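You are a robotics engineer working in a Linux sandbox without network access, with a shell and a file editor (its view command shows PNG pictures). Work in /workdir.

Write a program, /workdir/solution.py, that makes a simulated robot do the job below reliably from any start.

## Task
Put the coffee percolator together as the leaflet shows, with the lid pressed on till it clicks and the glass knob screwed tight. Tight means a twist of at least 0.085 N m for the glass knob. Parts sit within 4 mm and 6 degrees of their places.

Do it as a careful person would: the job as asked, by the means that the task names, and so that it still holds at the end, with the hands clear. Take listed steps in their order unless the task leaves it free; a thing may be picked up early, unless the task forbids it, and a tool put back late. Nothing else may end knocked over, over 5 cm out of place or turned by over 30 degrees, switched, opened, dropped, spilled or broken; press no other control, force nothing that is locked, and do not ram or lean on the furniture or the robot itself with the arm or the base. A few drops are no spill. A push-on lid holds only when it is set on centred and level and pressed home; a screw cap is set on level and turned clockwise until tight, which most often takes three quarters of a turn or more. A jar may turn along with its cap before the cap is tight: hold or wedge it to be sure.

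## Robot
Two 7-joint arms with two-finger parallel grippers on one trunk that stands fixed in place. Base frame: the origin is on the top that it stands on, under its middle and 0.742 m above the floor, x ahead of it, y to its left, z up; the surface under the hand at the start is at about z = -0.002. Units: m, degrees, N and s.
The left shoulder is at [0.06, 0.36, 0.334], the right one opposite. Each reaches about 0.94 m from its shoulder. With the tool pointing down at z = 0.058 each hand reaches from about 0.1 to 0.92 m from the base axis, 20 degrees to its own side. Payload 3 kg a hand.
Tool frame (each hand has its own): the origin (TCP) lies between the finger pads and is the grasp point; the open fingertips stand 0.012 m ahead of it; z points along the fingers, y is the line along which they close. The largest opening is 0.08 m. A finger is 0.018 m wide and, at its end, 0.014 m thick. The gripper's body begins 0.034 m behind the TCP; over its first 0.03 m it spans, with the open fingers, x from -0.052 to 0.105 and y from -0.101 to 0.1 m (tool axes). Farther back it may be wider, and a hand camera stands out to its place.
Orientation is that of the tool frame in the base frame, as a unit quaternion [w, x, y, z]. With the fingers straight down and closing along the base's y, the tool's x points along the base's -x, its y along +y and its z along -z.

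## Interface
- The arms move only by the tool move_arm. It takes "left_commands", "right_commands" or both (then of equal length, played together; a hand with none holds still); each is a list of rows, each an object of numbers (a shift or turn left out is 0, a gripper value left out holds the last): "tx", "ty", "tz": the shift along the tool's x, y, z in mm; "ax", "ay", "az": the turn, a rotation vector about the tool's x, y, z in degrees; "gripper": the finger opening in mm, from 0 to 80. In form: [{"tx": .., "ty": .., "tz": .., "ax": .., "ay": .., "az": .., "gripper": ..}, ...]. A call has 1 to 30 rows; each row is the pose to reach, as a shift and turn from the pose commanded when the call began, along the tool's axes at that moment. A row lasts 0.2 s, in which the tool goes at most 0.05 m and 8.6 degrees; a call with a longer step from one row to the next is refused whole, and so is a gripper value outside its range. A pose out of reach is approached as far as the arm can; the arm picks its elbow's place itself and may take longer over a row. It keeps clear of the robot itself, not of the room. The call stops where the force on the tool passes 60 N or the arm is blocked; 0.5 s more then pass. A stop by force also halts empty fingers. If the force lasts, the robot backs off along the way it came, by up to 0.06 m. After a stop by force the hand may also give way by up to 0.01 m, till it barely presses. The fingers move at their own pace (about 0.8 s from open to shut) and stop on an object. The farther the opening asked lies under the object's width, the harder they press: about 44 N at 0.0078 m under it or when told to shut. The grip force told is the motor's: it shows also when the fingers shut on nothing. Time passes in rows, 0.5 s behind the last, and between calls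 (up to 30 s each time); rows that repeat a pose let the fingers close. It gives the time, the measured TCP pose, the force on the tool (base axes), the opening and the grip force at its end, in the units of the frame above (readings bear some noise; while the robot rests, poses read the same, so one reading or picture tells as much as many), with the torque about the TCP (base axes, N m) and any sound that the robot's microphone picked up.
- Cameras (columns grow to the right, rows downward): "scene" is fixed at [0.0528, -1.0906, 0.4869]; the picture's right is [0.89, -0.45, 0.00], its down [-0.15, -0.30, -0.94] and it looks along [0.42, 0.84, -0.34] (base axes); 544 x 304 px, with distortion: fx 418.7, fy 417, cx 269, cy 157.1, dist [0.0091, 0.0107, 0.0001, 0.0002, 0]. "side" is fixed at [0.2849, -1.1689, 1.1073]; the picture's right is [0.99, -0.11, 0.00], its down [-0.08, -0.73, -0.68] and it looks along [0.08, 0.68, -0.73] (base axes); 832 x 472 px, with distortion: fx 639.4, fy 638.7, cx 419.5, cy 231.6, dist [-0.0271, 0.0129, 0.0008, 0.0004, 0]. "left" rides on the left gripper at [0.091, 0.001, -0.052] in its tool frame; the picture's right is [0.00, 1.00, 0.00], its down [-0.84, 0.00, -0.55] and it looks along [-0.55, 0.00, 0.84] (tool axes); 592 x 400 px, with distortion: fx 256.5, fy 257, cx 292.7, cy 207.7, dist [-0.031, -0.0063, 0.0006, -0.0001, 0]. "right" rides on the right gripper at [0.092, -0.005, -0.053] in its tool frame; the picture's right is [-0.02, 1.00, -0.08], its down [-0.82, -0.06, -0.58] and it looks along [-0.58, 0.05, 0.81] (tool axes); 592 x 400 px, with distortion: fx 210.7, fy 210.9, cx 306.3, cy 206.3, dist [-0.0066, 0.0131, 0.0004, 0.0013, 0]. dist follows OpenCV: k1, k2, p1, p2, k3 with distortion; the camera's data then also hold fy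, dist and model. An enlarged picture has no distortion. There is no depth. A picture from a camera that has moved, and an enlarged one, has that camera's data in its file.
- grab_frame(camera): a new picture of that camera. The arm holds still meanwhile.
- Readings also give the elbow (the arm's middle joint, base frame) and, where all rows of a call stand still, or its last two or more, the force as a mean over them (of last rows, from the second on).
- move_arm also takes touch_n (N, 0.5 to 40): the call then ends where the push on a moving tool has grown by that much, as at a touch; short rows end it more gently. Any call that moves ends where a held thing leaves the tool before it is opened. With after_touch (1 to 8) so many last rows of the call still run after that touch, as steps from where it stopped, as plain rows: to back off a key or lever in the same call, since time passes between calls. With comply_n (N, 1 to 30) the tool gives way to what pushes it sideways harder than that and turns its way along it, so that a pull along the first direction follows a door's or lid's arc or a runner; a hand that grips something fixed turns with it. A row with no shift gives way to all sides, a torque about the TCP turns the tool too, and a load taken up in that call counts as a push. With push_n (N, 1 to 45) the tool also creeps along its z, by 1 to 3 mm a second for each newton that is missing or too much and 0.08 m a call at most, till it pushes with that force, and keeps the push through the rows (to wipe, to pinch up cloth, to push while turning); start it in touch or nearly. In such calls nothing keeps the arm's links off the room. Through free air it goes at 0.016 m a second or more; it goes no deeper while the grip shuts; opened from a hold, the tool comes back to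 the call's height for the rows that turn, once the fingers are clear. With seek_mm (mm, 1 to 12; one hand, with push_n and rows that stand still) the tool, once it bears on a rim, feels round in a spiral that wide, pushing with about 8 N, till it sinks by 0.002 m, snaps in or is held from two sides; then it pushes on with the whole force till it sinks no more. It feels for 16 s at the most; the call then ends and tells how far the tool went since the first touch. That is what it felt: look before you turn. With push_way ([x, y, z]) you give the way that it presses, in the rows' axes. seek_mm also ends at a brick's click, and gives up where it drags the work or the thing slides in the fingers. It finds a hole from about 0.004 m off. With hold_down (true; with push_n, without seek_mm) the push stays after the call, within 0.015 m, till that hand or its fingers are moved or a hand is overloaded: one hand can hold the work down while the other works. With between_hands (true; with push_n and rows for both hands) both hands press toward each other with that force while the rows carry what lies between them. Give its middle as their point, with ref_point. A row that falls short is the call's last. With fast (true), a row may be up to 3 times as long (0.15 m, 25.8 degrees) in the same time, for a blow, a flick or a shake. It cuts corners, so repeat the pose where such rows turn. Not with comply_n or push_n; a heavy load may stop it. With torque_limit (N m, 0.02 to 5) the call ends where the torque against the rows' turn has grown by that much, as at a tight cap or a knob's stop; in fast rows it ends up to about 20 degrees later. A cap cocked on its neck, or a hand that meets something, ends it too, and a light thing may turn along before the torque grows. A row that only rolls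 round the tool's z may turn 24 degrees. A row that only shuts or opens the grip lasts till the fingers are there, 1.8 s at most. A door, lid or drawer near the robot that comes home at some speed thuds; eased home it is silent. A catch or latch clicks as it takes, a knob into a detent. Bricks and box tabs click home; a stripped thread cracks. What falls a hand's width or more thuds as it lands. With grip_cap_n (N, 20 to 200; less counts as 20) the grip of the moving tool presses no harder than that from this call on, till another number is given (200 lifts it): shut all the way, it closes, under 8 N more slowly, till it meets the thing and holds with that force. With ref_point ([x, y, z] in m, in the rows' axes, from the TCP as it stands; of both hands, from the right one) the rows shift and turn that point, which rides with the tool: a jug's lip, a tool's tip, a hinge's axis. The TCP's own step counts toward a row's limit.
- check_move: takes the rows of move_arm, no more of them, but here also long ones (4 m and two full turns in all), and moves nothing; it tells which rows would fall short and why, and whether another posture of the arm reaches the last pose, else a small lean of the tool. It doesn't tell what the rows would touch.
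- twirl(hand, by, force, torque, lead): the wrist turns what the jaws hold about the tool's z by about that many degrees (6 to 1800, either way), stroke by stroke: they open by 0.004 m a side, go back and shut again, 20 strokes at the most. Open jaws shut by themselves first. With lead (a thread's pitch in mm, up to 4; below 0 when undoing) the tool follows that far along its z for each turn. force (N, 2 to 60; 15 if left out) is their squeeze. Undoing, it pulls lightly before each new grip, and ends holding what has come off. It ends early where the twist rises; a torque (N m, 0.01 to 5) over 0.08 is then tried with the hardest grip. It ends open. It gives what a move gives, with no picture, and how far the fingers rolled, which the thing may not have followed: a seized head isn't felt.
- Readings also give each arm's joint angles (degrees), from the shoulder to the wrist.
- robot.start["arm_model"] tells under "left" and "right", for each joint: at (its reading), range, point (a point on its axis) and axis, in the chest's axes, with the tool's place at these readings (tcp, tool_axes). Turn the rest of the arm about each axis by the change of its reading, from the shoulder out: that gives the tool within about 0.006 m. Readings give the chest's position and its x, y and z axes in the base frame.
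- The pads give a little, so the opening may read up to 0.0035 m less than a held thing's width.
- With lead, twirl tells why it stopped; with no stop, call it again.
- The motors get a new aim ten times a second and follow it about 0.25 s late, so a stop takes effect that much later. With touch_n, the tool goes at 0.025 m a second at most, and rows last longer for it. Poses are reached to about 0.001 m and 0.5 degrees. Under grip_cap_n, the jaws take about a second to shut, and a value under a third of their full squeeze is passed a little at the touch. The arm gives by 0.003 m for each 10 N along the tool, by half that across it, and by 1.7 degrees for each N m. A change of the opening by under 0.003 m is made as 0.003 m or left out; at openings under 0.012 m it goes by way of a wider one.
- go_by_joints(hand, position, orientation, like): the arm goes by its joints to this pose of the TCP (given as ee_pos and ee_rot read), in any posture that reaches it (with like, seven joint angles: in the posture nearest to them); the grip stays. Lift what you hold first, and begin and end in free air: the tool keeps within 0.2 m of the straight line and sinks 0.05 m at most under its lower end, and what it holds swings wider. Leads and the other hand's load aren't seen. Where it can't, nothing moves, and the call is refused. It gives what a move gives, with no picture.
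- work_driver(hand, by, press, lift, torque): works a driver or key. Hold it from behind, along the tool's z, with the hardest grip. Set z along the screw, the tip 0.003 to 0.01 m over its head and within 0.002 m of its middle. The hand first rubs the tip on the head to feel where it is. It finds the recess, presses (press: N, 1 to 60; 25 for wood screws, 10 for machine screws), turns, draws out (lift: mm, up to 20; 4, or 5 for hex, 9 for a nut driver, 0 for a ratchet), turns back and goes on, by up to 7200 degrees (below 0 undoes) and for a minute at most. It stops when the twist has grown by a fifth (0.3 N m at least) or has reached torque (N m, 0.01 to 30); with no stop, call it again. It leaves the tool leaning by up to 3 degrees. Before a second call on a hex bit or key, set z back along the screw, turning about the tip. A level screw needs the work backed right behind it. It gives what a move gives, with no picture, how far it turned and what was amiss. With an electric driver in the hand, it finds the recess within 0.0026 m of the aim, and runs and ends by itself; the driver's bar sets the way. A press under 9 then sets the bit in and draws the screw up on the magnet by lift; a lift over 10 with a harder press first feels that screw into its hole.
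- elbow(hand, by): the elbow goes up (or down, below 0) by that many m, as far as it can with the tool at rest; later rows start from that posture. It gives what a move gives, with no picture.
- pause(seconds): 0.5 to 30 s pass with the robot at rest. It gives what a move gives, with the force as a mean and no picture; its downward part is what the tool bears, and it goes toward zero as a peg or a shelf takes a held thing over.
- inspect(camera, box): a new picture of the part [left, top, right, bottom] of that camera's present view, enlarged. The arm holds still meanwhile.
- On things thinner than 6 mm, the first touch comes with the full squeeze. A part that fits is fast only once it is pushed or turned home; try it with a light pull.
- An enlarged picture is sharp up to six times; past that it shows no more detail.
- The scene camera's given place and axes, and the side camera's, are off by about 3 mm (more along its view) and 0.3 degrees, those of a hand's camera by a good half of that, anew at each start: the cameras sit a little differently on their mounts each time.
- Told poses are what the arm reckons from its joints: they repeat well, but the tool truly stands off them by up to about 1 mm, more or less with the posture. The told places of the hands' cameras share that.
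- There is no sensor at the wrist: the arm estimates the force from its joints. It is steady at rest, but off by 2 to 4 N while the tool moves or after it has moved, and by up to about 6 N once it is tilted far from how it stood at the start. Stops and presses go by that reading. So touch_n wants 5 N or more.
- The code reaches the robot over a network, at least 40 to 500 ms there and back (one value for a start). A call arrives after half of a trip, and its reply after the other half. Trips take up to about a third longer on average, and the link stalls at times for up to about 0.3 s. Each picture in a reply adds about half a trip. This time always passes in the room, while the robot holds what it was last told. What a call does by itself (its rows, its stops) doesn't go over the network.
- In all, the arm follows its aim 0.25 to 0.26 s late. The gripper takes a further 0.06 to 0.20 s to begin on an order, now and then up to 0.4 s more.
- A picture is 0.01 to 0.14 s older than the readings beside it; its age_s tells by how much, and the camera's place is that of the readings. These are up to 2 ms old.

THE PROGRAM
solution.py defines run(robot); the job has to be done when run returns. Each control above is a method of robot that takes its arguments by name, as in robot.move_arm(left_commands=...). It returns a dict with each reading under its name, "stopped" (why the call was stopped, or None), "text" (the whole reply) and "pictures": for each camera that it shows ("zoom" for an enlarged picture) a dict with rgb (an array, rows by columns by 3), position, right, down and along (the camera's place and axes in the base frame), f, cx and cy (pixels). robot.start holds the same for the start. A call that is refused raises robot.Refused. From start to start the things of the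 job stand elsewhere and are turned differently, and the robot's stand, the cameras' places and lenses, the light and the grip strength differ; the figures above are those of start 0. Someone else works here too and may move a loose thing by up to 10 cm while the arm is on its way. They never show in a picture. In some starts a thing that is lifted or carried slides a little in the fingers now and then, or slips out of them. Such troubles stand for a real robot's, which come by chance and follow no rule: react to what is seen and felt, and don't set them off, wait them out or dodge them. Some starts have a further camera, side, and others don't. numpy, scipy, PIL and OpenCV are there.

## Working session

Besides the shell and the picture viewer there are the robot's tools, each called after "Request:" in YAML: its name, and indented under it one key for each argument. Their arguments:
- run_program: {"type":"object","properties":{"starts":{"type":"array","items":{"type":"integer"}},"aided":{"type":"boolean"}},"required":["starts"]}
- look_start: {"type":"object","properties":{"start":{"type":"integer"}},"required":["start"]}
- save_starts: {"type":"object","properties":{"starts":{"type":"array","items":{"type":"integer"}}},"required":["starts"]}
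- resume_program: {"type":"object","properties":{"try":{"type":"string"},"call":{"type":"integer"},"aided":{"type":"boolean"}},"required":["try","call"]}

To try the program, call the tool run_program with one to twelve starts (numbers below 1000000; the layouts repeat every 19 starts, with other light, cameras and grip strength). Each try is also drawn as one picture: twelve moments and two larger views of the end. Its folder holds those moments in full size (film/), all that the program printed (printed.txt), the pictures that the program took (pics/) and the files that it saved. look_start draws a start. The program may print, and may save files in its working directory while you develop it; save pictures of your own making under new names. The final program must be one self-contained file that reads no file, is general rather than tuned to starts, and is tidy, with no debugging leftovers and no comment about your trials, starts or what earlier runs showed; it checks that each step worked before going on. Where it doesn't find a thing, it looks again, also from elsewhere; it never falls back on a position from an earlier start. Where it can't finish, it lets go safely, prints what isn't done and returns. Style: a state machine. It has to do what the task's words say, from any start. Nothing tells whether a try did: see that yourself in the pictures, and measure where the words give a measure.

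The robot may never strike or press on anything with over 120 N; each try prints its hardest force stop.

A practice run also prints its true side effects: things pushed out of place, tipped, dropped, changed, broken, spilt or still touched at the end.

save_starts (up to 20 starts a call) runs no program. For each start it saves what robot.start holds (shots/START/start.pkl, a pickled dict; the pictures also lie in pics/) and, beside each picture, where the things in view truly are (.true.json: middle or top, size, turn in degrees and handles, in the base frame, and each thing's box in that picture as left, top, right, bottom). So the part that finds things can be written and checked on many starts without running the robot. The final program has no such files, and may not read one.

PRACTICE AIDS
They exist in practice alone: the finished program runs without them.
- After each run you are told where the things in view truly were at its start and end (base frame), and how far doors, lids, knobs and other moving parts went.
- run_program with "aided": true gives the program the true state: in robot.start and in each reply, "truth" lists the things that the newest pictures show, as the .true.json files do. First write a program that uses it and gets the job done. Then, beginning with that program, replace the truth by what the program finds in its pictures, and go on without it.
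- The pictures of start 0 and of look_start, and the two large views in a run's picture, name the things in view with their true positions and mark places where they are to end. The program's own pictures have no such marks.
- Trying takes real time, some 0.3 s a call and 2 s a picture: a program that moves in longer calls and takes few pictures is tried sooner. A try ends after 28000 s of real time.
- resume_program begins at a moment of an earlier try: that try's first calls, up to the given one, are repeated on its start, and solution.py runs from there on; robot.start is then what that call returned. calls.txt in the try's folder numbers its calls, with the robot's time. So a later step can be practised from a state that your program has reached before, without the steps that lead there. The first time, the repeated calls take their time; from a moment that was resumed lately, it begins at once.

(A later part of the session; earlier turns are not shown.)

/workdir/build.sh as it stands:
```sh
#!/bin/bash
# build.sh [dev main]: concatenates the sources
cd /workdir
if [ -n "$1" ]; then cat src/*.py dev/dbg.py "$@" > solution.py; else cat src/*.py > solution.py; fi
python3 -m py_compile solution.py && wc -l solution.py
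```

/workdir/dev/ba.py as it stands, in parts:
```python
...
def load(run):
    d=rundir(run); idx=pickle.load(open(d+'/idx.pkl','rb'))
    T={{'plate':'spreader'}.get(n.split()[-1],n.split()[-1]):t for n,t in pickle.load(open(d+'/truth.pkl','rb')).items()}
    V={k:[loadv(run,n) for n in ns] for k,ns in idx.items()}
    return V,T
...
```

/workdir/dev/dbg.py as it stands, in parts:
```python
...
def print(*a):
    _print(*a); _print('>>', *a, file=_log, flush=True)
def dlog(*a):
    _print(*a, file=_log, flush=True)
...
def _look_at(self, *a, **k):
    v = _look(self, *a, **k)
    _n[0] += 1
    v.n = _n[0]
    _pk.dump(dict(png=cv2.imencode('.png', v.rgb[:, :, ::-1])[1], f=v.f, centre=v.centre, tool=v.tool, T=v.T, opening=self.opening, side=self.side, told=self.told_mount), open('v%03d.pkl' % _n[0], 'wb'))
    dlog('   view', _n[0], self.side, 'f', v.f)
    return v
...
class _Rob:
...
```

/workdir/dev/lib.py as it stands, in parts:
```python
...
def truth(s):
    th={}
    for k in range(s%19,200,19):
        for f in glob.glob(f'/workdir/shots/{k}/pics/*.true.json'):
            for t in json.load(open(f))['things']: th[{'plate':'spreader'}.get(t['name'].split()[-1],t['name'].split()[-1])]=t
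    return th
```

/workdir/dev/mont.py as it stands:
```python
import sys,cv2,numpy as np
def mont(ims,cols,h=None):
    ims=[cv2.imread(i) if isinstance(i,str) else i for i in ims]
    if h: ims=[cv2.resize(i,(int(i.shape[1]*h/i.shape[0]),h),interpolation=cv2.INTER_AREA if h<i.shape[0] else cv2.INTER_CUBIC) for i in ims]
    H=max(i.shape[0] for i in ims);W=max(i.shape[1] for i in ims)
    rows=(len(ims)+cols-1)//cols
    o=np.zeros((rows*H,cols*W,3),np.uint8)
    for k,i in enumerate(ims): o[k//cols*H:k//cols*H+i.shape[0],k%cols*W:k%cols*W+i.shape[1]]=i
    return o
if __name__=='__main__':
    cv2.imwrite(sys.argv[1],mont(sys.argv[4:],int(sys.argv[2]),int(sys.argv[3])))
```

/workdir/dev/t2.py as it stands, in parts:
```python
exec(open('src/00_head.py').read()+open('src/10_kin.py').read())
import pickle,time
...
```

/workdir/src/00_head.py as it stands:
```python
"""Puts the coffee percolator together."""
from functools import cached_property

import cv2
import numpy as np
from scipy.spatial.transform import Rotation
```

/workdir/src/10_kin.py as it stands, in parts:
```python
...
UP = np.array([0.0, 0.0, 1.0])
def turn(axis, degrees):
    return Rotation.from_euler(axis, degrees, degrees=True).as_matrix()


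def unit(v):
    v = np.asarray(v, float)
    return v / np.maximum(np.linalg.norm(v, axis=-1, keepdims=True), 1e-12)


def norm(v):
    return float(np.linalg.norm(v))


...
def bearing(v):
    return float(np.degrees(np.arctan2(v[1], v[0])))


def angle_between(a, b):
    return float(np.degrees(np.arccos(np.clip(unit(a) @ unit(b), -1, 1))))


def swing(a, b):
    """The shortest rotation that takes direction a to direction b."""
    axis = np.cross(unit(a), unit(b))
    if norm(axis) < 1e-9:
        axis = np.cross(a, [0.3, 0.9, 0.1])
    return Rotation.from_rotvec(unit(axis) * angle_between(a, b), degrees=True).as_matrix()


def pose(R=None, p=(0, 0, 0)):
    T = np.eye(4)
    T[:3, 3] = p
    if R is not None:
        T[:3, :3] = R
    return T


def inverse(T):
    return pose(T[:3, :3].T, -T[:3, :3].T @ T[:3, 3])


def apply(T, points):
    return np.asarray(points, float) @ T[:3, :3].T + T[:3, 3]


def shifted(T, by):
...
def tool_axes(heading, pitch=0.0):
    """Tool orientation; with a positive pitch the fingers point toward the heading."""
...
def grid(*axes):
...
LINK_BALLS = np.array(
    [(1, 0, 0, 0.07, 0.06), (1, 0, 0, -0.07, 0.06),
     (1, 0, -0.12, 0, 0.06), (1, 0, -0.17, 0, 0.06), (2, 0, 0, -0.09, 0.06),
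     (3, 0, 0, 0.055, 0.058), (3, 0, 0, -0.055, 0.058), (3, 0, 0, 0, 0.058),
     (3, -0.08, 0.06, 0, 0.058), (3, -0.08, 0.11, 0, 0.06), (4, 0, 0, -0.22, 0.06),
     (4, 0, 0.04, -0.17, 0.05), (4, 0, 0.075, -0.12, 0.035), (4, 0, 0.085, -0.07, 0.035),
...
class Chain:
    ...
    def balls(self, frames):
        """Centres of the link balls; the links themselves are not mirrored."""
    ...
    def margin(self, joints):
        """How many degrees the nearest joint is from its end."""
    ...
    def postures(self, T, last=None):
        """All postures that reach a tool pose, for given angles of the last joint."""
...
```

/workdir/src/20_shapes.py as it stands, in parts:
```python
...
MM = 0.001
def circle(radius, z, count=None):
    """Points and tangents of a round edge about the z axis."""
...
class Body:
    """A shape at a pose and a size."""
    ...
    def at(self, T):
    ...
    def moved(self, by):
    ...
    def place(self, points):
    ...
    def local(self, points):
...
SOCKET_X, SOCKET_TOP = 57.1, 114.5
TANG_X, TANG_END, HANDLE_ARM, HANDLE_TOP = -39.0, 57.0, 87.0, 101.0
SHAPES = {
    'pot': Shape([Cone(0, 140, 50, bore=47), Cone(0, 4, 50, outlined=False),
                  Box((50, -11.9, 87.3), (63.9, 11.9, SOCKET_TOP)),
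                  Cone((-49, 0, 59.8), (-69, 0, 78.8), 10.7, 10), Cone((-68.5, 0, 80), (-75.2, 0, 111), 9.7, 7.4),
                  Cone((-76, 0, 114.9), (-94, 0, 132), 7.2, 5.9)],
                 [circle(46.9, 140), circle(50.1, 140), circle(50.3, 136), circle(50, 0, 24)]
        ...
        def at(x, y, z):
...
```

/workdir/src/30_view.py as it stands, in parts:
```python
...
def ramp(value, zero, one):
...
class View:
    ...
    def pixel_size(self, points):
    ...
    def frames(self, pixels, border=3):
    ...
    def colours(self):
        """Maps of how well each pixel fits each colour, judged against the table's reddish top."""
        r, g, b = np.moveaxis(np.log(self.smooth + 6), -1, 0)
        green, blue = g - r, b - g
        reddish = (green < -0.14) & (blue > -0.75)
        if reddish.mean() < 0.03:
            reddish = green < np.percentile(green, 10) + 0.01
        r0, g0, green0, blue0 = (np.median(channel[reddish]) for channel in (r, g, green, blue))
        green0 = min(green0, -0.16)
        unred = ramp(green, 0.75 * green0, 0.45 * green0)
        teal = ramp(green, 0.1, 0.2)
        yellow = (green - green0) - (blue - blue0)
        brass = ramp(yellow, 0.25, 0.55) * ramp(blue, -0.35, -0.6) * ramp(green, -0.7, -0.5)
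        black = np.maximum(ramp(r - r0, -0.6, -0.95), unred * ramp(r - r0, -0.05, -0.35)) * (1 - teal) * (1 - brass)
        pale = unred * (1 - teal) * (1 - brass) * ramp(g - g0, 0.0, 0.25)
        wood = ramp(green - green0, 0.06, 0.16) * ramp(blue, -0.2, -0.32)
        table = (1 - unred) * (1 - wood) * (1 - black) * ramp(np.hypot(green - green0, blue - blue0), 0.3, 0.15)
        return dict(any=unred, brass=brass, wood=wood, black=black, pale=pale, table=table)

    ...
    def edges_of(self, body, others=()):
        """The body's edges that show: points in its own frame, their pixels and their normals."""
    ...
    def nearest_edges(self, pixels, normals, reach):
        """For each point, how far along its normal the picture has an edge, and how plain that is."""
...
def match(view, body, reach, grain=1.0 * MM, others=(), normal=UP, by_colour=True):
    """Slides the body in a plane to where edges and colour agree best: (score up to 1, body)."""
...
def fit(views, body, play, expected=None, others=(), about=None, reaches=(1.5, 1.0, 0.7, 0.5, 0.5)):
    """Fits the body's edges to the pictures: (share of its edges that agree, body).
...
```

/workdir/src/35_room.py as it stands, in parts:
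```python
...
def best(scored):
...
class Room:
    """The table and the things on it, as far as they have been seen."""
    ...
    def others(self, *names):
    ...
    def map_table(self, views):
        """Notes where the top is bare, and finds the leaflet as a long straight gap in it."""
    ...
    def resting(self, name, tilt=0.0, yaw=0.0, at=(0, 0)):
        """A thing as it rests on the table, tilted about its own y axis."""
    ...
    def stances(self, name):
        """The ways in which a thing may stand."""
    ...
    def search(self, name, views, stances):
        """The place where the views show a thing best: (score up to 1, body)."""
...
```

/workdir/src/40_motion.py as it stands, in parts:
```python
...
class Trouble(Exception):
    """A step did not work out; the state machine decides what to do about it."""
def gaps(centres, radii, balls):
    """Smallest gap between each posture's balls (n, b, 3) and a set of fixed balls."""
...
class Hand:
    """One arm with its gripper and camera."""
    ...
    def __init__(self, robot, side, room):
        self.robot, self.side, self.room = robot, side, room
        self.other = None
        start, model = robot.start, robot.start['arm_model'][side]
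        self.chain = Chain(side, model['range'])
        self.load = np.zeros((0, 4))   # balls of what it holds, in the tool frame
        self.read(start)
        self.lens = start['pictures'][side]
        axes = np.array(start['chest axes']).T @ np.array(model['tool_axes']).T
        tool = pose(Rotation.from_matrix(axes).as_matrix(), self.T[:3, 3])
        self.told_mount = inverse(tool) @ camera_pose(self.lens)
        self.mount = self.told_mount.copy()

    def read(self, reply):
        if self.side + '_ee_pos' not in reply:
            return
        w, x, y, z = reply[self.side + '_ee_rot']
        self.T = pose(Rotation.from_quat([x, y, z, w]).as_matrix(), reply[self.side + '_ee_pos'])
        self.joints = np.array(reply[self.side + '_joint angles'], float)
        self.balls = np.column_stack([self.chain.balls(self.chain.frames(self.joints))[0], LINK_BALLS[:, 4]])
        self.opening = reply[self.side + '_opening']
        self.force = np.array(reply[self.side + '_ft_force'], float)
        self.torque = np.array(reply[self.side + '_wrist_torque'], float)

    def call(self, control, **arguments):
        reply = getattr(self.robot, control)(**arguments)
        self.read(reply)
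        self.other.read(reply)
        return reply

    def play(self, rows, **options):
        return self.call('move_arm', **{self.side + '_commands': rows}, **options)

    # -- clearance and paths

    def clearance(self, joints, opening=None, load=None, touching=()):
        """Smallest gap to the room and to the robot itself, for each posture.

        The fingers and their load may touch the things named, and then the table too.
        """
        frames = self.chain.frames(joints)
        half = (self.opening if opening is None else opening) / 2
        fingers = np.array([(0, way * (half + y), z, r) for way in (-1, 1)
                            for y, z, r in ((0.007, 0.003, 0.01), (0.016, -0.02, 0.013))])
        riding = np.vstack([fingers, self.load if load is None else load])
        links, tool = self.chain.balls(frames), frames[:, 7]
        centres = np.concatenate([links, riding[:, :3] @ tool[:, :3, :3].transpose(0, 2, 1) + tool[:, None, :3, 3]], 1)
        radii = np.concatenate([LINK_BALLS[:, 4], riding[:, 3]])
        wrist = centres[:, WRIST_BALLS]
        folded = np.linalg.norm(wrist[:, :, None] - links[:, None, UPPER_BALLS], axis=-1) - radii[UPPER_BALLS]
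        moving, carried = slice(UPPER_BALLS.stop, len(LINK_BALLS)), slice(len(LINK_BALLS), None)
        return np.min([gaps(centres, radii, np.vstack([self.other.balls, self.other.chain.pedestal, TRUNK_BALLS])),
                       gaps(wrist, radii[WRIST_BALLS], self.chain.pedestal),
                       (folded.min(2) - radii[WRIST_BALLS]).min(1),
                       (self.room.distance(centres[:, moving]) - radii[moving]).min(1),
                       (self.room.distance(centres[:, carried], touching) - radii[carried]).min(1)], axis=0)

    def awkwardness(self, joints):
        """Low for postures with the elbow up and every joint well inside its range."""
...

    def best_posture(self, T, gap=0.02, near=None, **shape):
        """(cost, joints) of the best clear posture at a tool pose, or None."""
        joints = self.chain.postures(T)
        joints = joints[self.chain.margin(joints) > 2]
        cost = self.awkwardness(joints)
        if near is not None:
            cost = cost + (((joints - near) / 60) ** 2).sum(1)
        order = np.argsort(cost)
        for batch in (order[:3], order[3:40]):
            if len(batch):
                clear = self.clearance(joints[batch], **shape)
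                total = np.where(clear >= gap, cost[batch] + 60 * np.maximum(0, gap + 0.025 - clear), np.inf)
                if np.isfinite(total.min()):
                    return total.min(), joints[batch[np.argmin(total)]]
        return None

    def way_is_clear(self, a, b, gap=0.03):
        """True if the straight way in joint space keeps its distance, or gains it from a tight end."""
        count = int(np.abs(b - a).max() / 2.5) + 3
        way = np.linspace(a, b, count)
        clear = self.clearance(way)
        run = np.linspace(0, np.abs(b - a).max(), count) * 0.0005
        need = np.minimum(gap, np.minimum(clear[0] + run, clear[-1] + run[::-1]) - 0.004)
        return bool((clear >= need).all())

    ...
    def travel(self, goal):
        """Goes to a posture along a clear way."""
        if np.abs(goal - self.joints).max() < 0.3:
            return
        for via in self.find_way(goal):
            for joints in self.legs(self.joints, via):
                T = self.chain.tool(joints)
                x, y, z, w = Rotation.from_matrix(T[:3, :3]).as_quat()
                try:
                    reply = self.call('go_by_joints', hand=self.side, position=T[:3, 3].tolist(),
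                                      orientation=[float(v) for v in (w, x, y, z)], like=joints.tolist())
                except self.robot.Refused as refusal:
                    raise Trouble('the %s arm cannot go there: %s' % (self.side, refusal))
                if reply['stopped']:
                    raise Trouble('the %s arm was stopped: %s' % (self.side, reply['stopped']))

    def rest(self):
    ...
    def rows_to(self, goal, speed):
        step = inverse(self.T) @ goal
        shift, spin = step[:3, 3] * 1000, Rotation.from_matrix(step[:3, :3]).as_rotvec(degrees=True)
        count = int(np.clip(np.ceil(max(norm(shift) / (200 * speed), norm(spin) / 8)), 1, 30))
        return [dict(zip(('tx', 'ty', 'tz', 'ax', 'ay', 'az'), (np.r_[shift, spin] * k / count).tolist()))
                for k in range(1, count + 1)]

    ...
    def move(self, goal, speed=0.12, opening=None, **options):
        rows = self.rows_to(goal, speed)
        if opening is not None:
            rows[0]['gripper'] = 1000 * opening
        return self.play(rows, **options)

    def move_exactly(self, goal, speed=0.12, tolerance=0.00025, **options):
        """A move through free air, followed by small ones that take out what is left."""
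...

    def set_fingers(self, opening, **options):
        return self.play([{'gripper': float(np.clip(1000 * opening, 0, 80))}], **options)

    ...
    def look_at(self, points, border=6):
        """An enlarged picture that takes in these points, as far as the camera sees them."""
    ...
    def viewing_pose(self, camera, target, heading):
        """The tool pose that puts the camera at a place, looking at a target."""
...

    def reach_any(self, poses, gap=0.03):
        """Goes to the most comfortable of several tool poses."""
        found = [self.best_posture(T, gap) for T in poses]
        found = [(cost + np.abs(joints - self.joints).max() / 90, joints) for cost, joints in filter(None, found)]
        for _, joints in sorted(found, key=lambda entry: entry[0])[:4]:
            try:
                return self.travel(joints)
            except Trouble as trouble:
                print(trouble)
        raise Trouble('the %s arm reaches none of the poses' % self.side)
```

```bash
cd /workdir && python3 - <<'E'
s=open('src/30_view.py').read()
s=s.replace("wood = ramp(green - green0, 0.06, 0.16) * ramp(blue, -0.2, -0.32)","wood = ramp(g - g0, 0.12, 0.3) * ramp(blue, -0.14, -0.24)")
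s=s.replace("table = (1 - unred) * (1 - wood) * (1 - black)","table = (1 - unred) * (1 - wood * ramp(green - green0, 0.05, 0.12)) * (1 - black)")
s=s.replace("* (1 - black) * ramp(np.hypot(green - green0, blue - blue0), 0.3, 0.15)","* (1 - black)\n        table *= ramp(np.hypot(green - green0, blue - blue0), 0.3, 0.15)")
open('src/30_view.py','w').write(s)

s=open('src/40_motion.py').read()
s=s.replace('''        self.read(start)
''','''        self.read(start)
        self.aim = self.T              # the pose last commanded
''')
s=s.replace('''        self.balls = np.column_stack([self.chain.balls(self.chain.frames(self.joints))[0], LINK_BALLS[:, 4]])
''','''        self.balls = self.balls_at(self.joints)
''')
s=s.replace('''    def call(self, control, **arguments):
        reply = getattr(self.robot, control)(**arguments)
        self.read(reply)
        self.other.read(reply)
        return reply
''','''    def call(self, control, **arguments):
        try:
            reply = getattr(self.robot, control)(**arguments)
        except self.robot.Refused as refusal:
            raise Trouble('%s was refused for the %s arm: %s' % (control, self.side, refusal))
        self.read(reply)
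        self.other.read(reply)
        self.aim = self.T
        return reply

    def settle(self):
        self.call('pause', seconds=0.6)
''')
s=s.replace('''    def clearance(self, joints, opening=None, load=None, touching=()):''','''    def balls_at(self, joints):
        return np.column_stack([self.chain.balls(self.chain.frames(joints))[0], LINK_BALLS[:, 4]])

    @cached_property
    def resting_balls(self):
        return self.balls_at(self.REST)

    def clearance(self, joints, opening=None, load=None, touching=(), alone=False):''')
s=s.replace('''        The fingers and their load may touch the things named, and then the table too.
''','''        The fingers and their load may touch the things named, and then the table too.
        Alone means that the other arm will have gone to rest.
''')
s=s.replace('''        return np.min([gaps(centres, radii, np.vstack([self.other.balls, self''','''        other = self.other.resting_balls if alone else self.other.balls
        return np.min([gaps(centres, radii, np.vstack([other, self''')
a=s.index("    def best_posture("); b=s.index("    def way_is_clear(")
s=s[:a]+'''    def best_posture(self, poses, gap=0.02, alone=True, **shape):
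        """(cost, joints) of the best posture at the first pose from which the tool can go on to the others.

        The cost is infinite where there is none.
        """
        track, cost = [], 0.0
        for T in poses:
            joints = self.chain.postures(T)
            joints = joints[self.chain.margin(joints) > 3]
            if not len(joints):
                return np.inf, None
            if track:
                change = np.linalg.norm(track[-1][:, None] - joints, axis=-1)
                joints, change = joints[change.argmin(1)], change.min(1)
                cost = cost + np.where(change < 70, (change / 50) ** 2, np.inf)
            cost = cost + self.awkwardness(joints) / len(poses)
            track.append(joints)
        order = np.argsort(cost)[:np.isfinite(cost).sum()]
        for batch in (order[:2], order[2:24:2]):
            if len(batch):
                clear = self.clearance(np.vstack([joints[batch] for joints in track]), alone=alone, **shape)
                clear = clear.reshape(len(poses), -1).min(0)
                total = np.where(clear >= gap, cost[batch] + 60 * np.maximum(0, gap + 0.025 - clear), np.inf)
                if np.isfinite(total.min()):
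                    return total.min(), track[0][batch[total.argmin()]]
        return np.inf, None

'''+s[b:]
a=s.index("                try:\n                    reply = self.call('go_by_joints'"); b=s.index("                if reply['stopped']:\n                    raise Trouble('the %s arm was stopped")
s=s[:a]+'''                reply = self.call('go_by_joints', hand=self.side, position=T[:3, 3].tolist(),
                                  orientation=[float(v) for v in (w, x, y, z)], like=joints.tolist())
'''+s[b:]
s=s.replace("step = inverse(self.T) @ goal","step = inverse(self.aim) @ goal")
a=s.index("        return self.play(rows, **options)\n\n    def move_exactly"); b=s.index("    def set_fingers(")
s=s[:a]+'''        reply = self.play(rows, **options)
        if not reply['stopped'] and norm(goal[:3, 3] - self.T[:3, 3]) < 1.5 * MM:
            self.aim = goal
        return reply

    def move_freely(self, goal, speed=0.12, **options):
        """A move through free air, which has to arrive."""
        reply = self.move(goal, speed, **options)
        if reply['stopped'] or norm(goal[:3, 3] - self.T[:3, 3]) > 0.012:
            raise Trouble('the %s hand did not arrive: %s' % (self.side, reply['stopped'] or 'out of reach'))

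    def line_up(self, goal):
        """A move through free air, followed by small ones that take out what is left."""
        self.move_freely(goal, 0.08)
        for _ in range(3):
            left = goal[:3, 3] - self.T[:3, 3]
            if norm(left[:2]) < 0.6 * MM:
                return
            self.aim = shifted(goal, -0.8 * left)
            self.move_freely(goal)

'''+s[b:]
a=s.index("    def reach_any(")
s=s[:a]+'''    def reach_any(self, poses, gap=0.03):
        """Goes to the most comfortable of several tool poses, with the other arm out of the way."""
        self.other.rest()
        found = [self.best_posture([T], gap) for T in poses]
        found = [(cost + np.abs(joints - self.joints).max() / 90, joints) for cost, joints in found if cost < np.inf]
        for _, joints in sorted(found, key=lambda entry: entry[0])[:4]:
            try:
                self.travel(joints)
                return self.settle()
            except Trouble as trouble:
                print(trouble)
        raise Trouble('the %s arm reaches none of the poses' % self.side)

    def look_from(self, camera, target):
        self.reach_any([self.viewing_pose(camera, target, heading) for heading in range(-180, 180, 30)])

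    def calibrate(self):
        """Corrects the camera's place on its bracket by where it sees the open fingers."""
        view = self.look_at(apply(self.T, grid([-0.01, 0.01], [-0.058, 0.058], [-0.008, 0.014])))
        along = view.T[:3, 2]
        guesses = [match(view, view.gripper.moved(depth * MM * along), 7 * MM, 0.4 * MM, normal=along)[1]
                   for depth in range(-9, 10, 3)]
        agreeing, seen = best(fit([view], guess, (3, 3, 5, 0, 0, 0.03, 0), view.gripper, about=view.T)
                              for guess in guesses)
        if agreeing > 0.65:
            self.mount = inverse(seen.T) @ view.T
        return agreeing > 0.65


'''
open('src/40_motion.py','w').write(s)
s=open('src/00_head.py').read()
s=s.replace("from functools import cached_property","from collections import Counter, namedtuple\nfrom functools import cached_property")
open('src/00_head.py','w').write(s)
E
cat > src/60_plan.py <<'E'
# ---------------------------------------------------------------- grasps and seats

# In mm: the part's width in the fingers, the least height of the fingertips on it, and the heights of its
# foot in the pot: when seated, when let go, when it meets its guide and when it is clear of the rest.
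Part = namedtuple('Part', 'width tips seat release entry clear')
PARTS = {
    'stem': Part(8, 122, 4, 4, 11, 158),
    'spring': Part(13.4, 2, 67.6, 114, 150, 165),
    'basket': Part(14, 32, 85.6, 85.6, 150, 165),
    'spreader': Part(24, 4.2, 129.6, 129.6, 137.6, 165),
    'lid': Part(36, 20.5, 133, 133, 140, 165),
    'knob': Part(35.5, 10, 158, 158, 166, 182),
    'handle': Part(18, 83, SOCKET_TOP - HANDLE_ARM, SOCKET_TOP - HANDLE_ARM, SOCKET_TOP - TANG_END, 100),
}
HOVER, LIFT = 0.06, 0.07

# A grasp is the tool's pose in the part's frame, with the width between the fingers.
Grasp = namedtuple('Grasp', 'cost T width')
Pick = namedtuple('Pick', 'cost hand joints grasp')


def cheapest(plans):
    return min((plan for plan in plans if plan and plan[0] < np.inf), key=lambda plan: plan[0], default=None)


def spun(T, degrees):
    return T @ pose(turn('z', degrees))


def backed_off(T, distance):
    return shifted(T, -distance * T[:3, 2])


def wide_opening(width):
    return min(width + 0.022, 0.08)


def load_balls(held):
    """Balls on the corners of a held body, in the tool frame."""
    corners = held.corners()
    corners = corners[::1 + len(corners) // 45]
    return np.column_stack([corners, np.full(len(corners), 0.004)])


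class Planner:
    """Chooses the hand, the grasp and the postures for bringing a part to its seat."""

    def __init__(self, room, hands):
        self.room, self.hands = room, hands

    def seat(self, name, height=None):
        """The part in its place in the pot, or at another height over that place."""
        pot = self.room.things['pot']
        foot = (SOCKET_X - TANG_X if name == 'handle' else 0, 0, PARTS[name].seat if height is None else height)
        return Body(SHAPES[name], pose(pot.T[:3, :3], pot.place(np.array(foot) * MM)), pot.size)

    def grasps(self, name):
        """Grasps from above and at a slant; those of a round part can be spun about its axis."""
        part, size, found = PARTS[name], self.room.size * MM, []
        for pitch in (0, -15, 15, -30, 30, -45, 45, -60, 60):
            lean = np.radians(abs(pitch))
            height = part.tips * size + (12 * np.cos(lean) + 8 * np.sin(lean)) * MM
            cost = abs(pitch) / 10
            if name != 'handle':
                found.append(Grasp(cost, pose(tool_axes(0, pitch), height * UP), part.width * size))
                continue
            for heading in (0, 180):
                found += [Grasp(cost / 3, pose(tool_axes(heading, pitch), (-22 * size, 0, height)), 17.6 * size),
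                          Grasp(cost / 3 + 1.5, pose(tool_axes(heading, pitch), (0, 0, height - 4 * MM)), 19.6 * size),
                          Grasp(cost / 3 + 1.5, pose(tool_axes(heading + 90, pitch), (-15.7 * size, 0, height)), 52.6 * size)]
        return sorted(found, key=lambda grasp: grasp.cost)

    def picks(self, hand, name, grasp):
        """The ways in which a hand can take the part with a grasp."""
        body = self.room.things[name]
        for spin in range(0, 360, 15) if name in ROUND else [0]:
            turned = grasp._replace(T=pose(turn('z', spin)) @ grasp.T)
            T = body.T @ turned.T
            cost, joints = hand.best_posture([backed_off(T, HOVER), T, shifted(T, LIFT * UP)], 0.005,
                                             opening=wide_opening(grasp.width), touching=(name,))
            yield Pick(cost + grasp.cost, hand, joints, turned)

    def sighting_pose(self, name, above):
        """A pose beside the one over the seat, from which the camera sees the seat past the held part."""
        if name == 'handle':
            return shifted(above, 0.035 * above[:3, 1])
        camera = apply(above, (0.088, 0, -0.052)) - above[:3, 3]
        return shifted(above, -0.045 * unit(camera * (1, 1, 0)))

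    def placings(self, hand, name, grasp):
        """(cost, joints at the sighting pose, spin) for each way of putting the part on with a grasp."""
        low, high = (self.seat(name, height).T for height in (PARTS[name].release, PARTS[name].clear))
        for spin in range(0, 360, 15) if name in ROUND else [0]:
            above, end = spun(high, spin) @ grasp.T, spun(low, spin) @ grasp.T
            cost, joints = hand.best_posture([self.sighting_pose(name, above), above, end], 0.002,
                                             opening=grasp.width + 0.01, touching=('pot', *PARTS))
            yield cost, joints, spin

    def direct(self, name):
        """The best pick with which the part can go straight to its seat, or None."""
        chosen = None
        for grasp in self.grasps(name):
            if chosen and chosen.cost < grasp.cost + 1:
                break
            for hand in self.hands:
                pick = cheapest(self.picks(hand, name, grasp))
                placing = pick and cheapest(self.placings(hand, name, grasp))
                if placing:
                    chosen = cheapest([chosen, pick._replace(cost=pick.cost + placing[0])])
        return chosen


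E
cd dev; cat > pl.py <<'E'
from lib import *
class Rob:
    Refused=Exception
    def __init__(s,n): s.start=pickle.load(open(f'/workdir/shots/{n}/start.pkl','rb'))
def world(st):
    T=truth(st); room=Room(); room.unseen_height=0
    p=T['pot']; room.size=s=p['size'][2]/0.14; room.table=p['centre'][2]-p['size'][2]/2
    for n,t in T.items():
        R=turn('z',t['yaw']); c=np.array(t['centre'])
        if n=='leaflet':
            room.things[n]=Body(SHAPES[n],pose(turn('ZY',(t['yaw']+90,29)),(*(c-0.096*R[:,1])[:2],room.table)))
        elif n in SHAPES: room.things[n]=room.resting(n,0,t['yaw'],c+R[:,0]*{'pot':0.0155,'handle':0.0157}.get(n,0)*s)
    r=Rob(st); L,R=Hand(r,'left',room),Hand(r,'right',room); L.other=R; R.other=L
    return room,Planner(room,[L,R])
if __name__=='__main__':
  for st in map(int,sys.argv[1:]):
    room,P=world(st); out=[]; t0=time.process_time()
    for n in PARTS:
        if n in room.things:
            k=P.direct(n)
            out.append('%s %s'%(n[:4],'%s%.1f p%.0f'%(k.hand.side[0],k.cost,np.degrees(np.arcsin(-k.grasp.T[2,0])))+(' x%.0f cam%+.0f'%(k.grasp.T[0,3]*1000,np.sign(k.grasp.T[0,0])) if n=='handle' else '') if k else 'NONE'))
        room.things[n]=P.seat(n)
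    print(st,' | '.join(out),'t%.0f'%(time.process_time()-t0))
E
export OMP_NUM_THREADS=1; python3 pl.py 0 1 2 3 4 5 6 7 8 9 > /tmp/a & python3 pl.py 10 11 12 13 14 15 16 17 18 > /tmp/b; wait; cat /tmp/a /tmp/b | sed 's/ p-\?0//g'
```

```text
0 stem l1.3 | spri l1.3 | bask r3.4 p15 | spre r1.4 | lid l0.4 | knob l0.9 | hand r2.7 p30 x-20 cam+1 t3
1 stem l7.0 p30 | spri l4.0 p-15 | bask r5.5 p30 | spre l2.8 p-15 | lid l3.9 p-15 | knob r0.9 | hand r3.9 x0 cam+1 t5
2 stem l1.3 | spri l2.2 | bask l1.8 | spre l0.4 | lid r2.4 p15 | knob r1.1 | hand l3.9 p-30 x-22 cam-1 t3
3 stem r3.0 p15 | spri l1.5 | bask r3.3 p-15 | spre l0.8 | lid l0.5 | knob l1.5 | hand l2.8 p15 x-22 cam+1 t3
4 stem l1.4 | spri l1.6 | bask r5.0 p15 | spre r0.5 | lid l2.3 p-15 | hand l2.1 p15 x-20 cam+1 t3
5 stem r1.3 | spri l1.8 | bask l1.6 | spre l0.4 | lid r0.7 | knob l0.9 | hand l2.1 p15 x-22 cam+1 t2
6 stem l1.3 | spri l3.0 p-15 | bask l1.7 | spre l0.6 | lid l0.4 | knob l2.9 p15 | hand NONE t4
7 stem l1.4 | spri r3.3 p-15 | bask l1.9 | spre l0.9 | lid l0.4 | knob l1.0 | hand r3.9 p15 x-21 cam+1 t3
8 stem l1.2 | spri l2.7 | bask l3.2 | spre l0.4 | lid l0.5 | knob l3.5 p15 | hand l3.1 p15 x-21 cam+1 t4
9 stem l1.2 | spri r1.5 | bask r3.1 p-15 | spre r1.1 | lid l0.4 | hand l3.5 p15 x-20 cam+1 t3
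10 stem l1.3 | spri r2.0 | bask r5.6 p30 | spre l0.4 | lid l0.5 | knob r2.4 | hand NONE t5
11 stem r5.4 p-15 | spri l1.7 | bask l1.9 | spre l0.4 | lid l0.4 | knob l1.2 | hand l3.7 p15 x0 cam+1 t4
12 stem r1.3 | spri r2.2 | bask r1.6 | spre r2.8 p-15 | lid r0.5 | knob l2.0 | hand NONE t3
13 stem r2.7 | spri l1.6 | bask r1.7 | spre r0.4 | lid l0.6 | knob l1.0 | hand NONE t3
14 stem l1.0 | spri r1.5 | bask l1.5 | spre l0.4 | lid r0.3 | knob r0.8 | hand r4.2 p-45 x-22 cam-1 t2
15 stem l1.3 | spri l1.5 | bask l1.7 | spre r1.1 | lid r0.9 | knob l1.0 | hand l3.1 p15 x-21 cam+1 t2
16 stem r1.2 | spri NONE | bask r2.1 | spre l0.2 | lid l0.3 | knob l0.9 | hand r3.7 p-30 x-21 cam-1 t6
17 stem r1.3 | spri l1.4 | bask r1.5 | spre l0.3 | lid l0.3 | knob r0.8 | hand r4.1 p15 x-21 cam+1 t3
18 stem l1.3 | spri l1.4 | bask l2.5 | spre l0.3 | lid r0.5 | knob l1.2 | hand r3.2 p30 x-21 cam+1 t3
```

```bash
cd /workdir && cat > src/70_job.py <<'E'
# ---------------------------------------------------------------- the job

class Job:
    """The state machine. Each state is a method that returns the next one."""

    def __init__(self, robot):
        self.room = Room()
        self.hands = [Hand(robot, side, self.room) for side in ('left', 'right')]
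        self.hands[0].other, self.hands[1].other = self.hands[::-1]
        self.planner = Planner(self.room, self.hands)
        self.seated = []
        self.failures = Counter()
        self.name = None               # the part at hand
        self.hand = self.hands[0]
        self.grasp = None
        self.held = None               # the part in the fingers, in the tool frame
        self.goal = None               # its seat

    def run(self):
        state = self.begin
        while state:
            try:
                state = state()
            except Trouble as trouble:
                print('%s: %s' % (self.name or 'looking around', trouble))
                state = None

    @property
    def pot(self):
        return self.room.things['pot']

    # -- looking around

    def begin(self):
        for hand in self.hands:
            hand.move_freely(shifted(hand.T, UP * max(0.38 - hand.T[2, 3], 0)), opening=0.08)
        return self.survey

    def survey(self):
        views = []
        for hand, way in zip(self.hands, (1, -1)):
            for x, y in ((0.40, 0.45 * way), (0.43, 0.12 * way)):
                hand.reach_any([hand.viewing_pose((x, y, 0.6), (x, y, 0), 0)])
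                if not hand.calibrated:
                    hand.calibrate()
                views += [hand.look_at(grid([x0, x0 + 0.39], [y0, y0 + 0.56], [0]), 0)
                          for x0 in (-0.04, 0.30) for y0 in (y - 0.5, y - 0.06)]
        self.views = views
        self.room.map_table(views)
        score, pot = self.room.search('pot', views, self.room.stances('pot')[::3])
        if score < 0.3:
            raise Trouble('the pot is not to be seen')
        self.room.things['pot'] = pot
        self.room.unseen_height = 0.16
        return self.measure_pot

    def measure_pot(self):
        """Views from two heights tell the pot's size, its turn and the height of the table."""
        axis, views = self.pot.T[:3, 3], []
        hand = self.hands[1]
        for height in (0.58, 0.36):
            hand.look_from(axis + height * UP, axis)
            views.append(hand.look_at(axis + grid([-0.085, 0.085], [-0.085, 0.085], [0.12])))
        guesses = [match(views[1], Body(self.pot.shape, self.pot.T, size), 0.012)
                   for size in np.arange(0.86, 1.1, 0.01)]
        pot = best(guesses)[1]
        pot = best(match(views[1], pot.turned(yaw), 0.002) for yaw in range(0, 360, 3))[1]
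        agreeing, pot = fit(views, pot, (5, 5, 10, 0, 0, 3, 5), reaches=(1.5, 1.5, 1, 1, 0.7, 0.5, 0.5))
        if agreeing < 0.55:
            raise Trouble('the pot does not look as it should')
        self.room.things['pot'], self.room.size, self.room.table = pot, pot.size, pot.T[2, 3]
        return self.find_parts

    def find_parts(self):
        for name in ('lid', 'basket', 'spreader', 'stem', 'knob', 'block', 'handle', 'spring'):
            score, body = self.room.search(name, self.views, self.room.stances(name))
            if score > 0.3:
                self.room.things[name] = body
        self.room.unseen_height = 0.0
        return self.choose

    # -- taking a part

    def choose(self):
        self.name = next((name for name in PARTS if name not in self.seated), None)
        return self.approach if self.name else self.finish

    def approach(self):
        pick = self.planner.direct(self.name)
        if not pick:
            raise Trouble('no way to take it')
        self.hand, self.grasp = pick.hand, pick.grasp
        self.hand.other.rest()
        self.hand.set_fingers(wide_opening(self.grasp.width))
        self.hand.travel(pick.joints)
        self.hand.settle()
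        return self.take

    def take(self):
        hand, body, others = self.hand, self.room.things[self.name], self.room.others(self.name)
        view = hand.look_at(body.corners(), 14)
        score, body = match(view, body, 0.012, 0.6 * MM, others)
        agreeing, body = fit([view], body, (2, 2, 0.5, 0, 0, 3, 0), others=others)
        if score < 0.25:
            raise Trouble('it is not where it was')
        self.room.things[self.name] = body
        T = body.T @ self.grasp.T
        hand.line_up(backed_off(T, 0.035))
        hand.move_freely(T, 0.025, touch_n=10)
        hand.set_fingers(0, grip_cap_n=30)
        if abs(hand.opening + 1 * MM - self.grasp.width) > 3 * MM:
            raise Trouble('it is not between the fingers')
        self.held = body.at(inverse(hand.T) @ body.T)
        self.held = self.held.moved((0, -apply(self.held.T, self.grasp.T[:3, 3])[1], 0))
        hand.load = load_balls(self.held)
        del self.room.things[self.name]
        hand.move_freely(shifted(hand.T, LIFT * UP), 0.08)
        return self.carry

    def carry(self):
        placing = cheapest(self.planner.placings(self.hand, self.name, self.grasp))
        self.hand.travel(placing[1])
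        self.hand.settle()
        return self.sight

    # -- putting it on

    def sight(self):
        """Measures how the part sits in the fingers and where its seat is."""
        hand = self.hand
        view = hand.look_at(apply(hand.T, self.held.corners()))
        held = self.held.at(view.tool @ self.held.T)
        agreeing, held = fit([view], held, (1, 0.3, 0.7, 0.5, 2, 0, 0), about=view.tool, reaches=(3, 2, 1.5, 1, 0.7, 0.5, 0.5))
        self.held = held.at(inverse(view.tool) @ held.T)
        self.see_pot(hand, [held])
        self.goal = self.planner.seat(self.name)
        guide = {'spring': 'stem', 'basket': 'stem', 'spreader': 'basket', 'knob': 'lid'}.get(self.name)
        if guide:
            body = self.room.things[guide]
            top = body.place(UP * body.shape.corners[:, 2].max())
            view = hand.look_at(top + grid([-0.02, 0.02], [-0.02, 0.02], [-0.02, 0]))
            others = self.room.others(guide) + [held]
            _, body = match(view, body, 2.5 * MM, 0.25 * MM, others, by_colour=False)
            agreeing, body = fit([view], body, (1, 1, 0.3, 0, 0, 0, 0), others=others, reaches=(1, 0.7, 0.5, 0.5))
            self.goal = self.goal.moved((body.T[:3, 3] - self.goal.T[:3, 3]) * (1, 1, 0))
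        return self.insert

    def see_pot(self, hand, others):
        view = hand.look_at(self.pot.place(circle(66, 135)[:, :3]))
        others = self.room.others('pot') + others
        score, pot = match(view, self.pot, 0.012, 0.6 * MM, others, by_colour=False)
        agreeing, pot = fit([view], pot, (2, 2, 0.4, 0, 0, 2, 0), others=others)
        if agreeing < 0.4:
            raise Trouble('the pot is not where it was')
        self.room.things['pot'] = pot
        for name in self.seated:
            self.room.things[name] = self.planner.seat(name)
        return view

    def tool_at(self, height):
        """The tool pose that holds the part over its seat, with its foot at a height in the pot."""
        T = shifted(self.goal.T, UP * (height - PARTS[self.name].seat) * MM * self.room.size)
        if self.name in ROUND:
            now = (self.hand.T @ self.held.T)[:3, :3]
            T = pose(swing(now[:, 2], UP) @ now, T[:3, 3])
        return T @ inverse(self.held.T)

    def height(self):
        """The height of the held part's foot in the pot, in mm."""
        return self.pot.local((self.hand.T @ self.held.T)[:3, 3])[2] / MM

    def insert(self):
        hand, part = self.hand, PARTS[self.name]
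        hand.line_up(self.tool_at(part.clear - 6))
        for height, speed in ((part.entry + 4, 0.025), (part.entry - 4, 0.008), (part.release + 4, 0.025), (part.release - 2, 0.008)):
            if height < self.height() - 1.5 and hand.move(self.tool_at(height), speed, touch_n=6)['stopped']:
                break
        print(self.name, 'height', self.height(), 'release', part.release)
        if self.name == 'lid':
            hand.play([{}] * 15, push_n=45)
            print(self.name, 'height', self.height(), 'release', part.release)
        if self.name == 'handle':
            hand.play([{}] * 10, push_n=10)
            print(self.name, 'height', self.height(), 'release', part.release)
        if self.name == 'knob':
            hand.call('twirl', hand=hand.side, by=900, torque=0.12, lead=3)
            print(self.name, 'height', self.height(), 'release', part.release)
        return self.let_go

    def let_go(self):
        hand = self.hand
        hand.set_fingers(self.grasp.width + 0.012)
        self.held, hand.load = None, np.zeros((0, 4))
        self.room.things[self.name] = self.goal
        hand.move_freely(backed_off(hand.T, 0.07), 0.08)
        return self.verify

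    def verify(self):
        hand, axis = self.hand, self.pot.T[:3, 3]
        hand.look_from(self.pot.place((0.06, 0, 0)) + 0.38 * UP, axis + 0.12 * UP)
        view = self.see_pot(hand, [])
        others, seat = self.room.others(self.name), self.planner.seat(self.name)
        view = hand.look_at(seat.corners())
        agreeing, body = fit([view], seat, (2, 2, 3, 2, 2, 0, 0), others=others, reaches=(3, 2, 1.5, 1, 0.7, 0.5))
        print(self.name, 'verify', round(agreeing, 2), seat.local(body.T[:3, 3]) / MM, angle_between(body.T[:3, 2], UP))
        self.seated.append(self.name)
        return self.choose

    def finish(self):
        for hand in self.hands:
            hand.rest()


def run(robot):
    Job(robot).run()
E
python3 - <<'E'
s=open('/workdir/src/40_motion.py').read()
s=s.replace("        self.mount = self.told_mount.copy()\n","        self.mount, self.calibrated = self.told_mount, False\n")
s=s.replace("""            self.mount = inverse(seen.T) @ view.T
        return agreeing > 0.65
""","""            self.mount, self.calibrated = inverse(seen.T) @ view.T, True
""")
open('/workdir/src/40_motion.py','w').write(s)
E
cat > dev/m_job.py <<'E'
import sys as _sys
_fit = fit
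def _draw(v, b, others, tag):
    im = v.rgb[:, :, ::-1].copy()
    P, px, n = v.edges_of(b, others)
    if len(P):
        g = v.pixel_size(b.place(P)); off, pl = v.nearest_edges(px, n, max(2, 0.5 * MM / np.median(g)))
        ok = (pl > 0.15) & (np.abs(off) < np.maximum(0.45 * MM / g, 1.3))
        for p, k in zip(px, ok): cv2.circle(im, tuple(np.round(p * 8).astype(int)), 12, (0, 255, 0) if k else (0, 0, 255), -1, cv2.LINE_AA, 3)
    cv2.putText(im, '%d %s' % (v.n, tag), (4, 20), 0, 0.7, (0, 255, 255), 2)
    cv2.imwrite('f%03d.jpg' % v.n, im)
_bestfit = {}
def fit(views, body, play, expected=None, others=(), **k):
    ag, b = _fit(views, body, play, expected, others, **k)
    who = _sys._getframe(1).f_code.co_qualname.split('.<')[0].split('.')[-1]
    if who not in ('confirm', 'calibrate') and views:
        name = next(n for n, s in SHAPES.items() if s is b.shape)
        if ag >= _bestfit.get((views[-1].n, name), 0):
            _bestfit[views[-1].n, name] = ag
            e = expected or body
            dlog('   fit', who, name, 'v%d' % views[-1].n, 'ag %.2f' % ag, 'at', (b.T[:3, 3] * 1000).round(1), 'd', ((b.T[:3, 3] - e.T[:3, 3]) * 1000).round(1), 'tilt %.1f' % angle_between(b.T[:3, 2], e.T[:3, 2]), 'yaw %.1f' % bearing(b.T[:3, 0]), 's %.4f' % b.size if play[6] else '')
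            _draw(views[-1], b, others, '%s %s %.2f' % (who, name, ag))
    return ag, b
def run(robot):
    robot = _Rob(robot)
    job = Job(robot)
    try:
        job.run()
    finally:
        print('seated', len(job.seated), 'cpu %.0f' % _time.process_time())
E
sed -i "s/    dlog('   view', _n\[0\], self.side, 'f', v.f)//; s/told=self.told_mount)/told=self.told_mount, things={n: (b.T, b.size) for n, b in self.room.things.items()}, table=self.room.table)/" dev/dbg.py; python3 --version; ./build.sh dev/m_job.py
```

```text
Python 3.13.15
1416 solution.py
```

Request:
run_program:
  starts: [5]
  aided: true

```text
start 5: the program ran to its end; ended at 219 s after 166 calls; force stops 0; side effects: none; picture: runs/012_start5/film.png
truly, at the start (base frame, m): percolator pot middle [0.361, -0.023, 0.059], turned -75.0 degrees; pump stem middle [0.438, 0.156, 0.062], turned 177.0 degrees; brass spring middle [0.22, -0.096, -0.001], turned -19.0 degrees; coffee basket middle [0.447, -0.212, 0.016], turned 36.0 degrees; spreader plate middle [0.475, 0.248, -0.002], turned 85.0 degrees; pot handle middle [0.221, -0.204, 0.04], turned 71.0 degrees; pot lid middle [0.234, 0.201, 0.007], turned 95.0 degrees; glass knob middle [0.472, 0.039, 0.007], turned 93.0 degrees; leaflet middle [0.696, -0.31, 0.117], turned -85.0 degrees; handle block middle [0.423, -0.471, 0.007], turned 135.0 degrees
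truly, at the end (base frame, m): percolator pot middle [0.364, -0.019, 0.059], turned -74.0 degrees; pump stem middle [0.369, -0.034, 0.066], turned -148.0 degrees; brass spring middle [0.369, -0.034, 0.066], turned 136.0 degrees; coffee basket middle [0.369, -0.035, 0.1], turned 84.0 degrees; spreader plate middle [0.369, -0.036, 0.123], turned 77.0 degrees; pot handle middle [0.221, -0.204, 0.04], turned 71.0 degrees; pot lid middle [0.369, -0.034, 0.136], turned 165.0 degrees; glass knob middle [0.472, 0.039, 0.007], turned 93.0 degrees; leaflet middle [0.696, -0.31, 0.117], turned -85.0 degrees
stem height 3.1090668674898723 release 4
stem verify 0.97 [-0.7271  0.7253  1.8477] 0.20264303085711866
spring height 111.37019208726426 release 114
spring verify 0.86 [0.2962 0.5647 0.9596] 1.6046794017177481
basket height 83.99593611849782 release 85.6
basket verify 0.92 [ 0.6626  0.8732 -0.7399] 0.09811752457743675
spreader height 128.15777015837614 release 129.6
spreader verify 0.96 [ 1.5253  0.662  -1.275 ] 0.03271006659251573
lid height 133.64548498360898 release 133
lid height 130.5427274753799 release 133
lid: the right hand did not arrive: out of reach
seated 4 cpu 20
```

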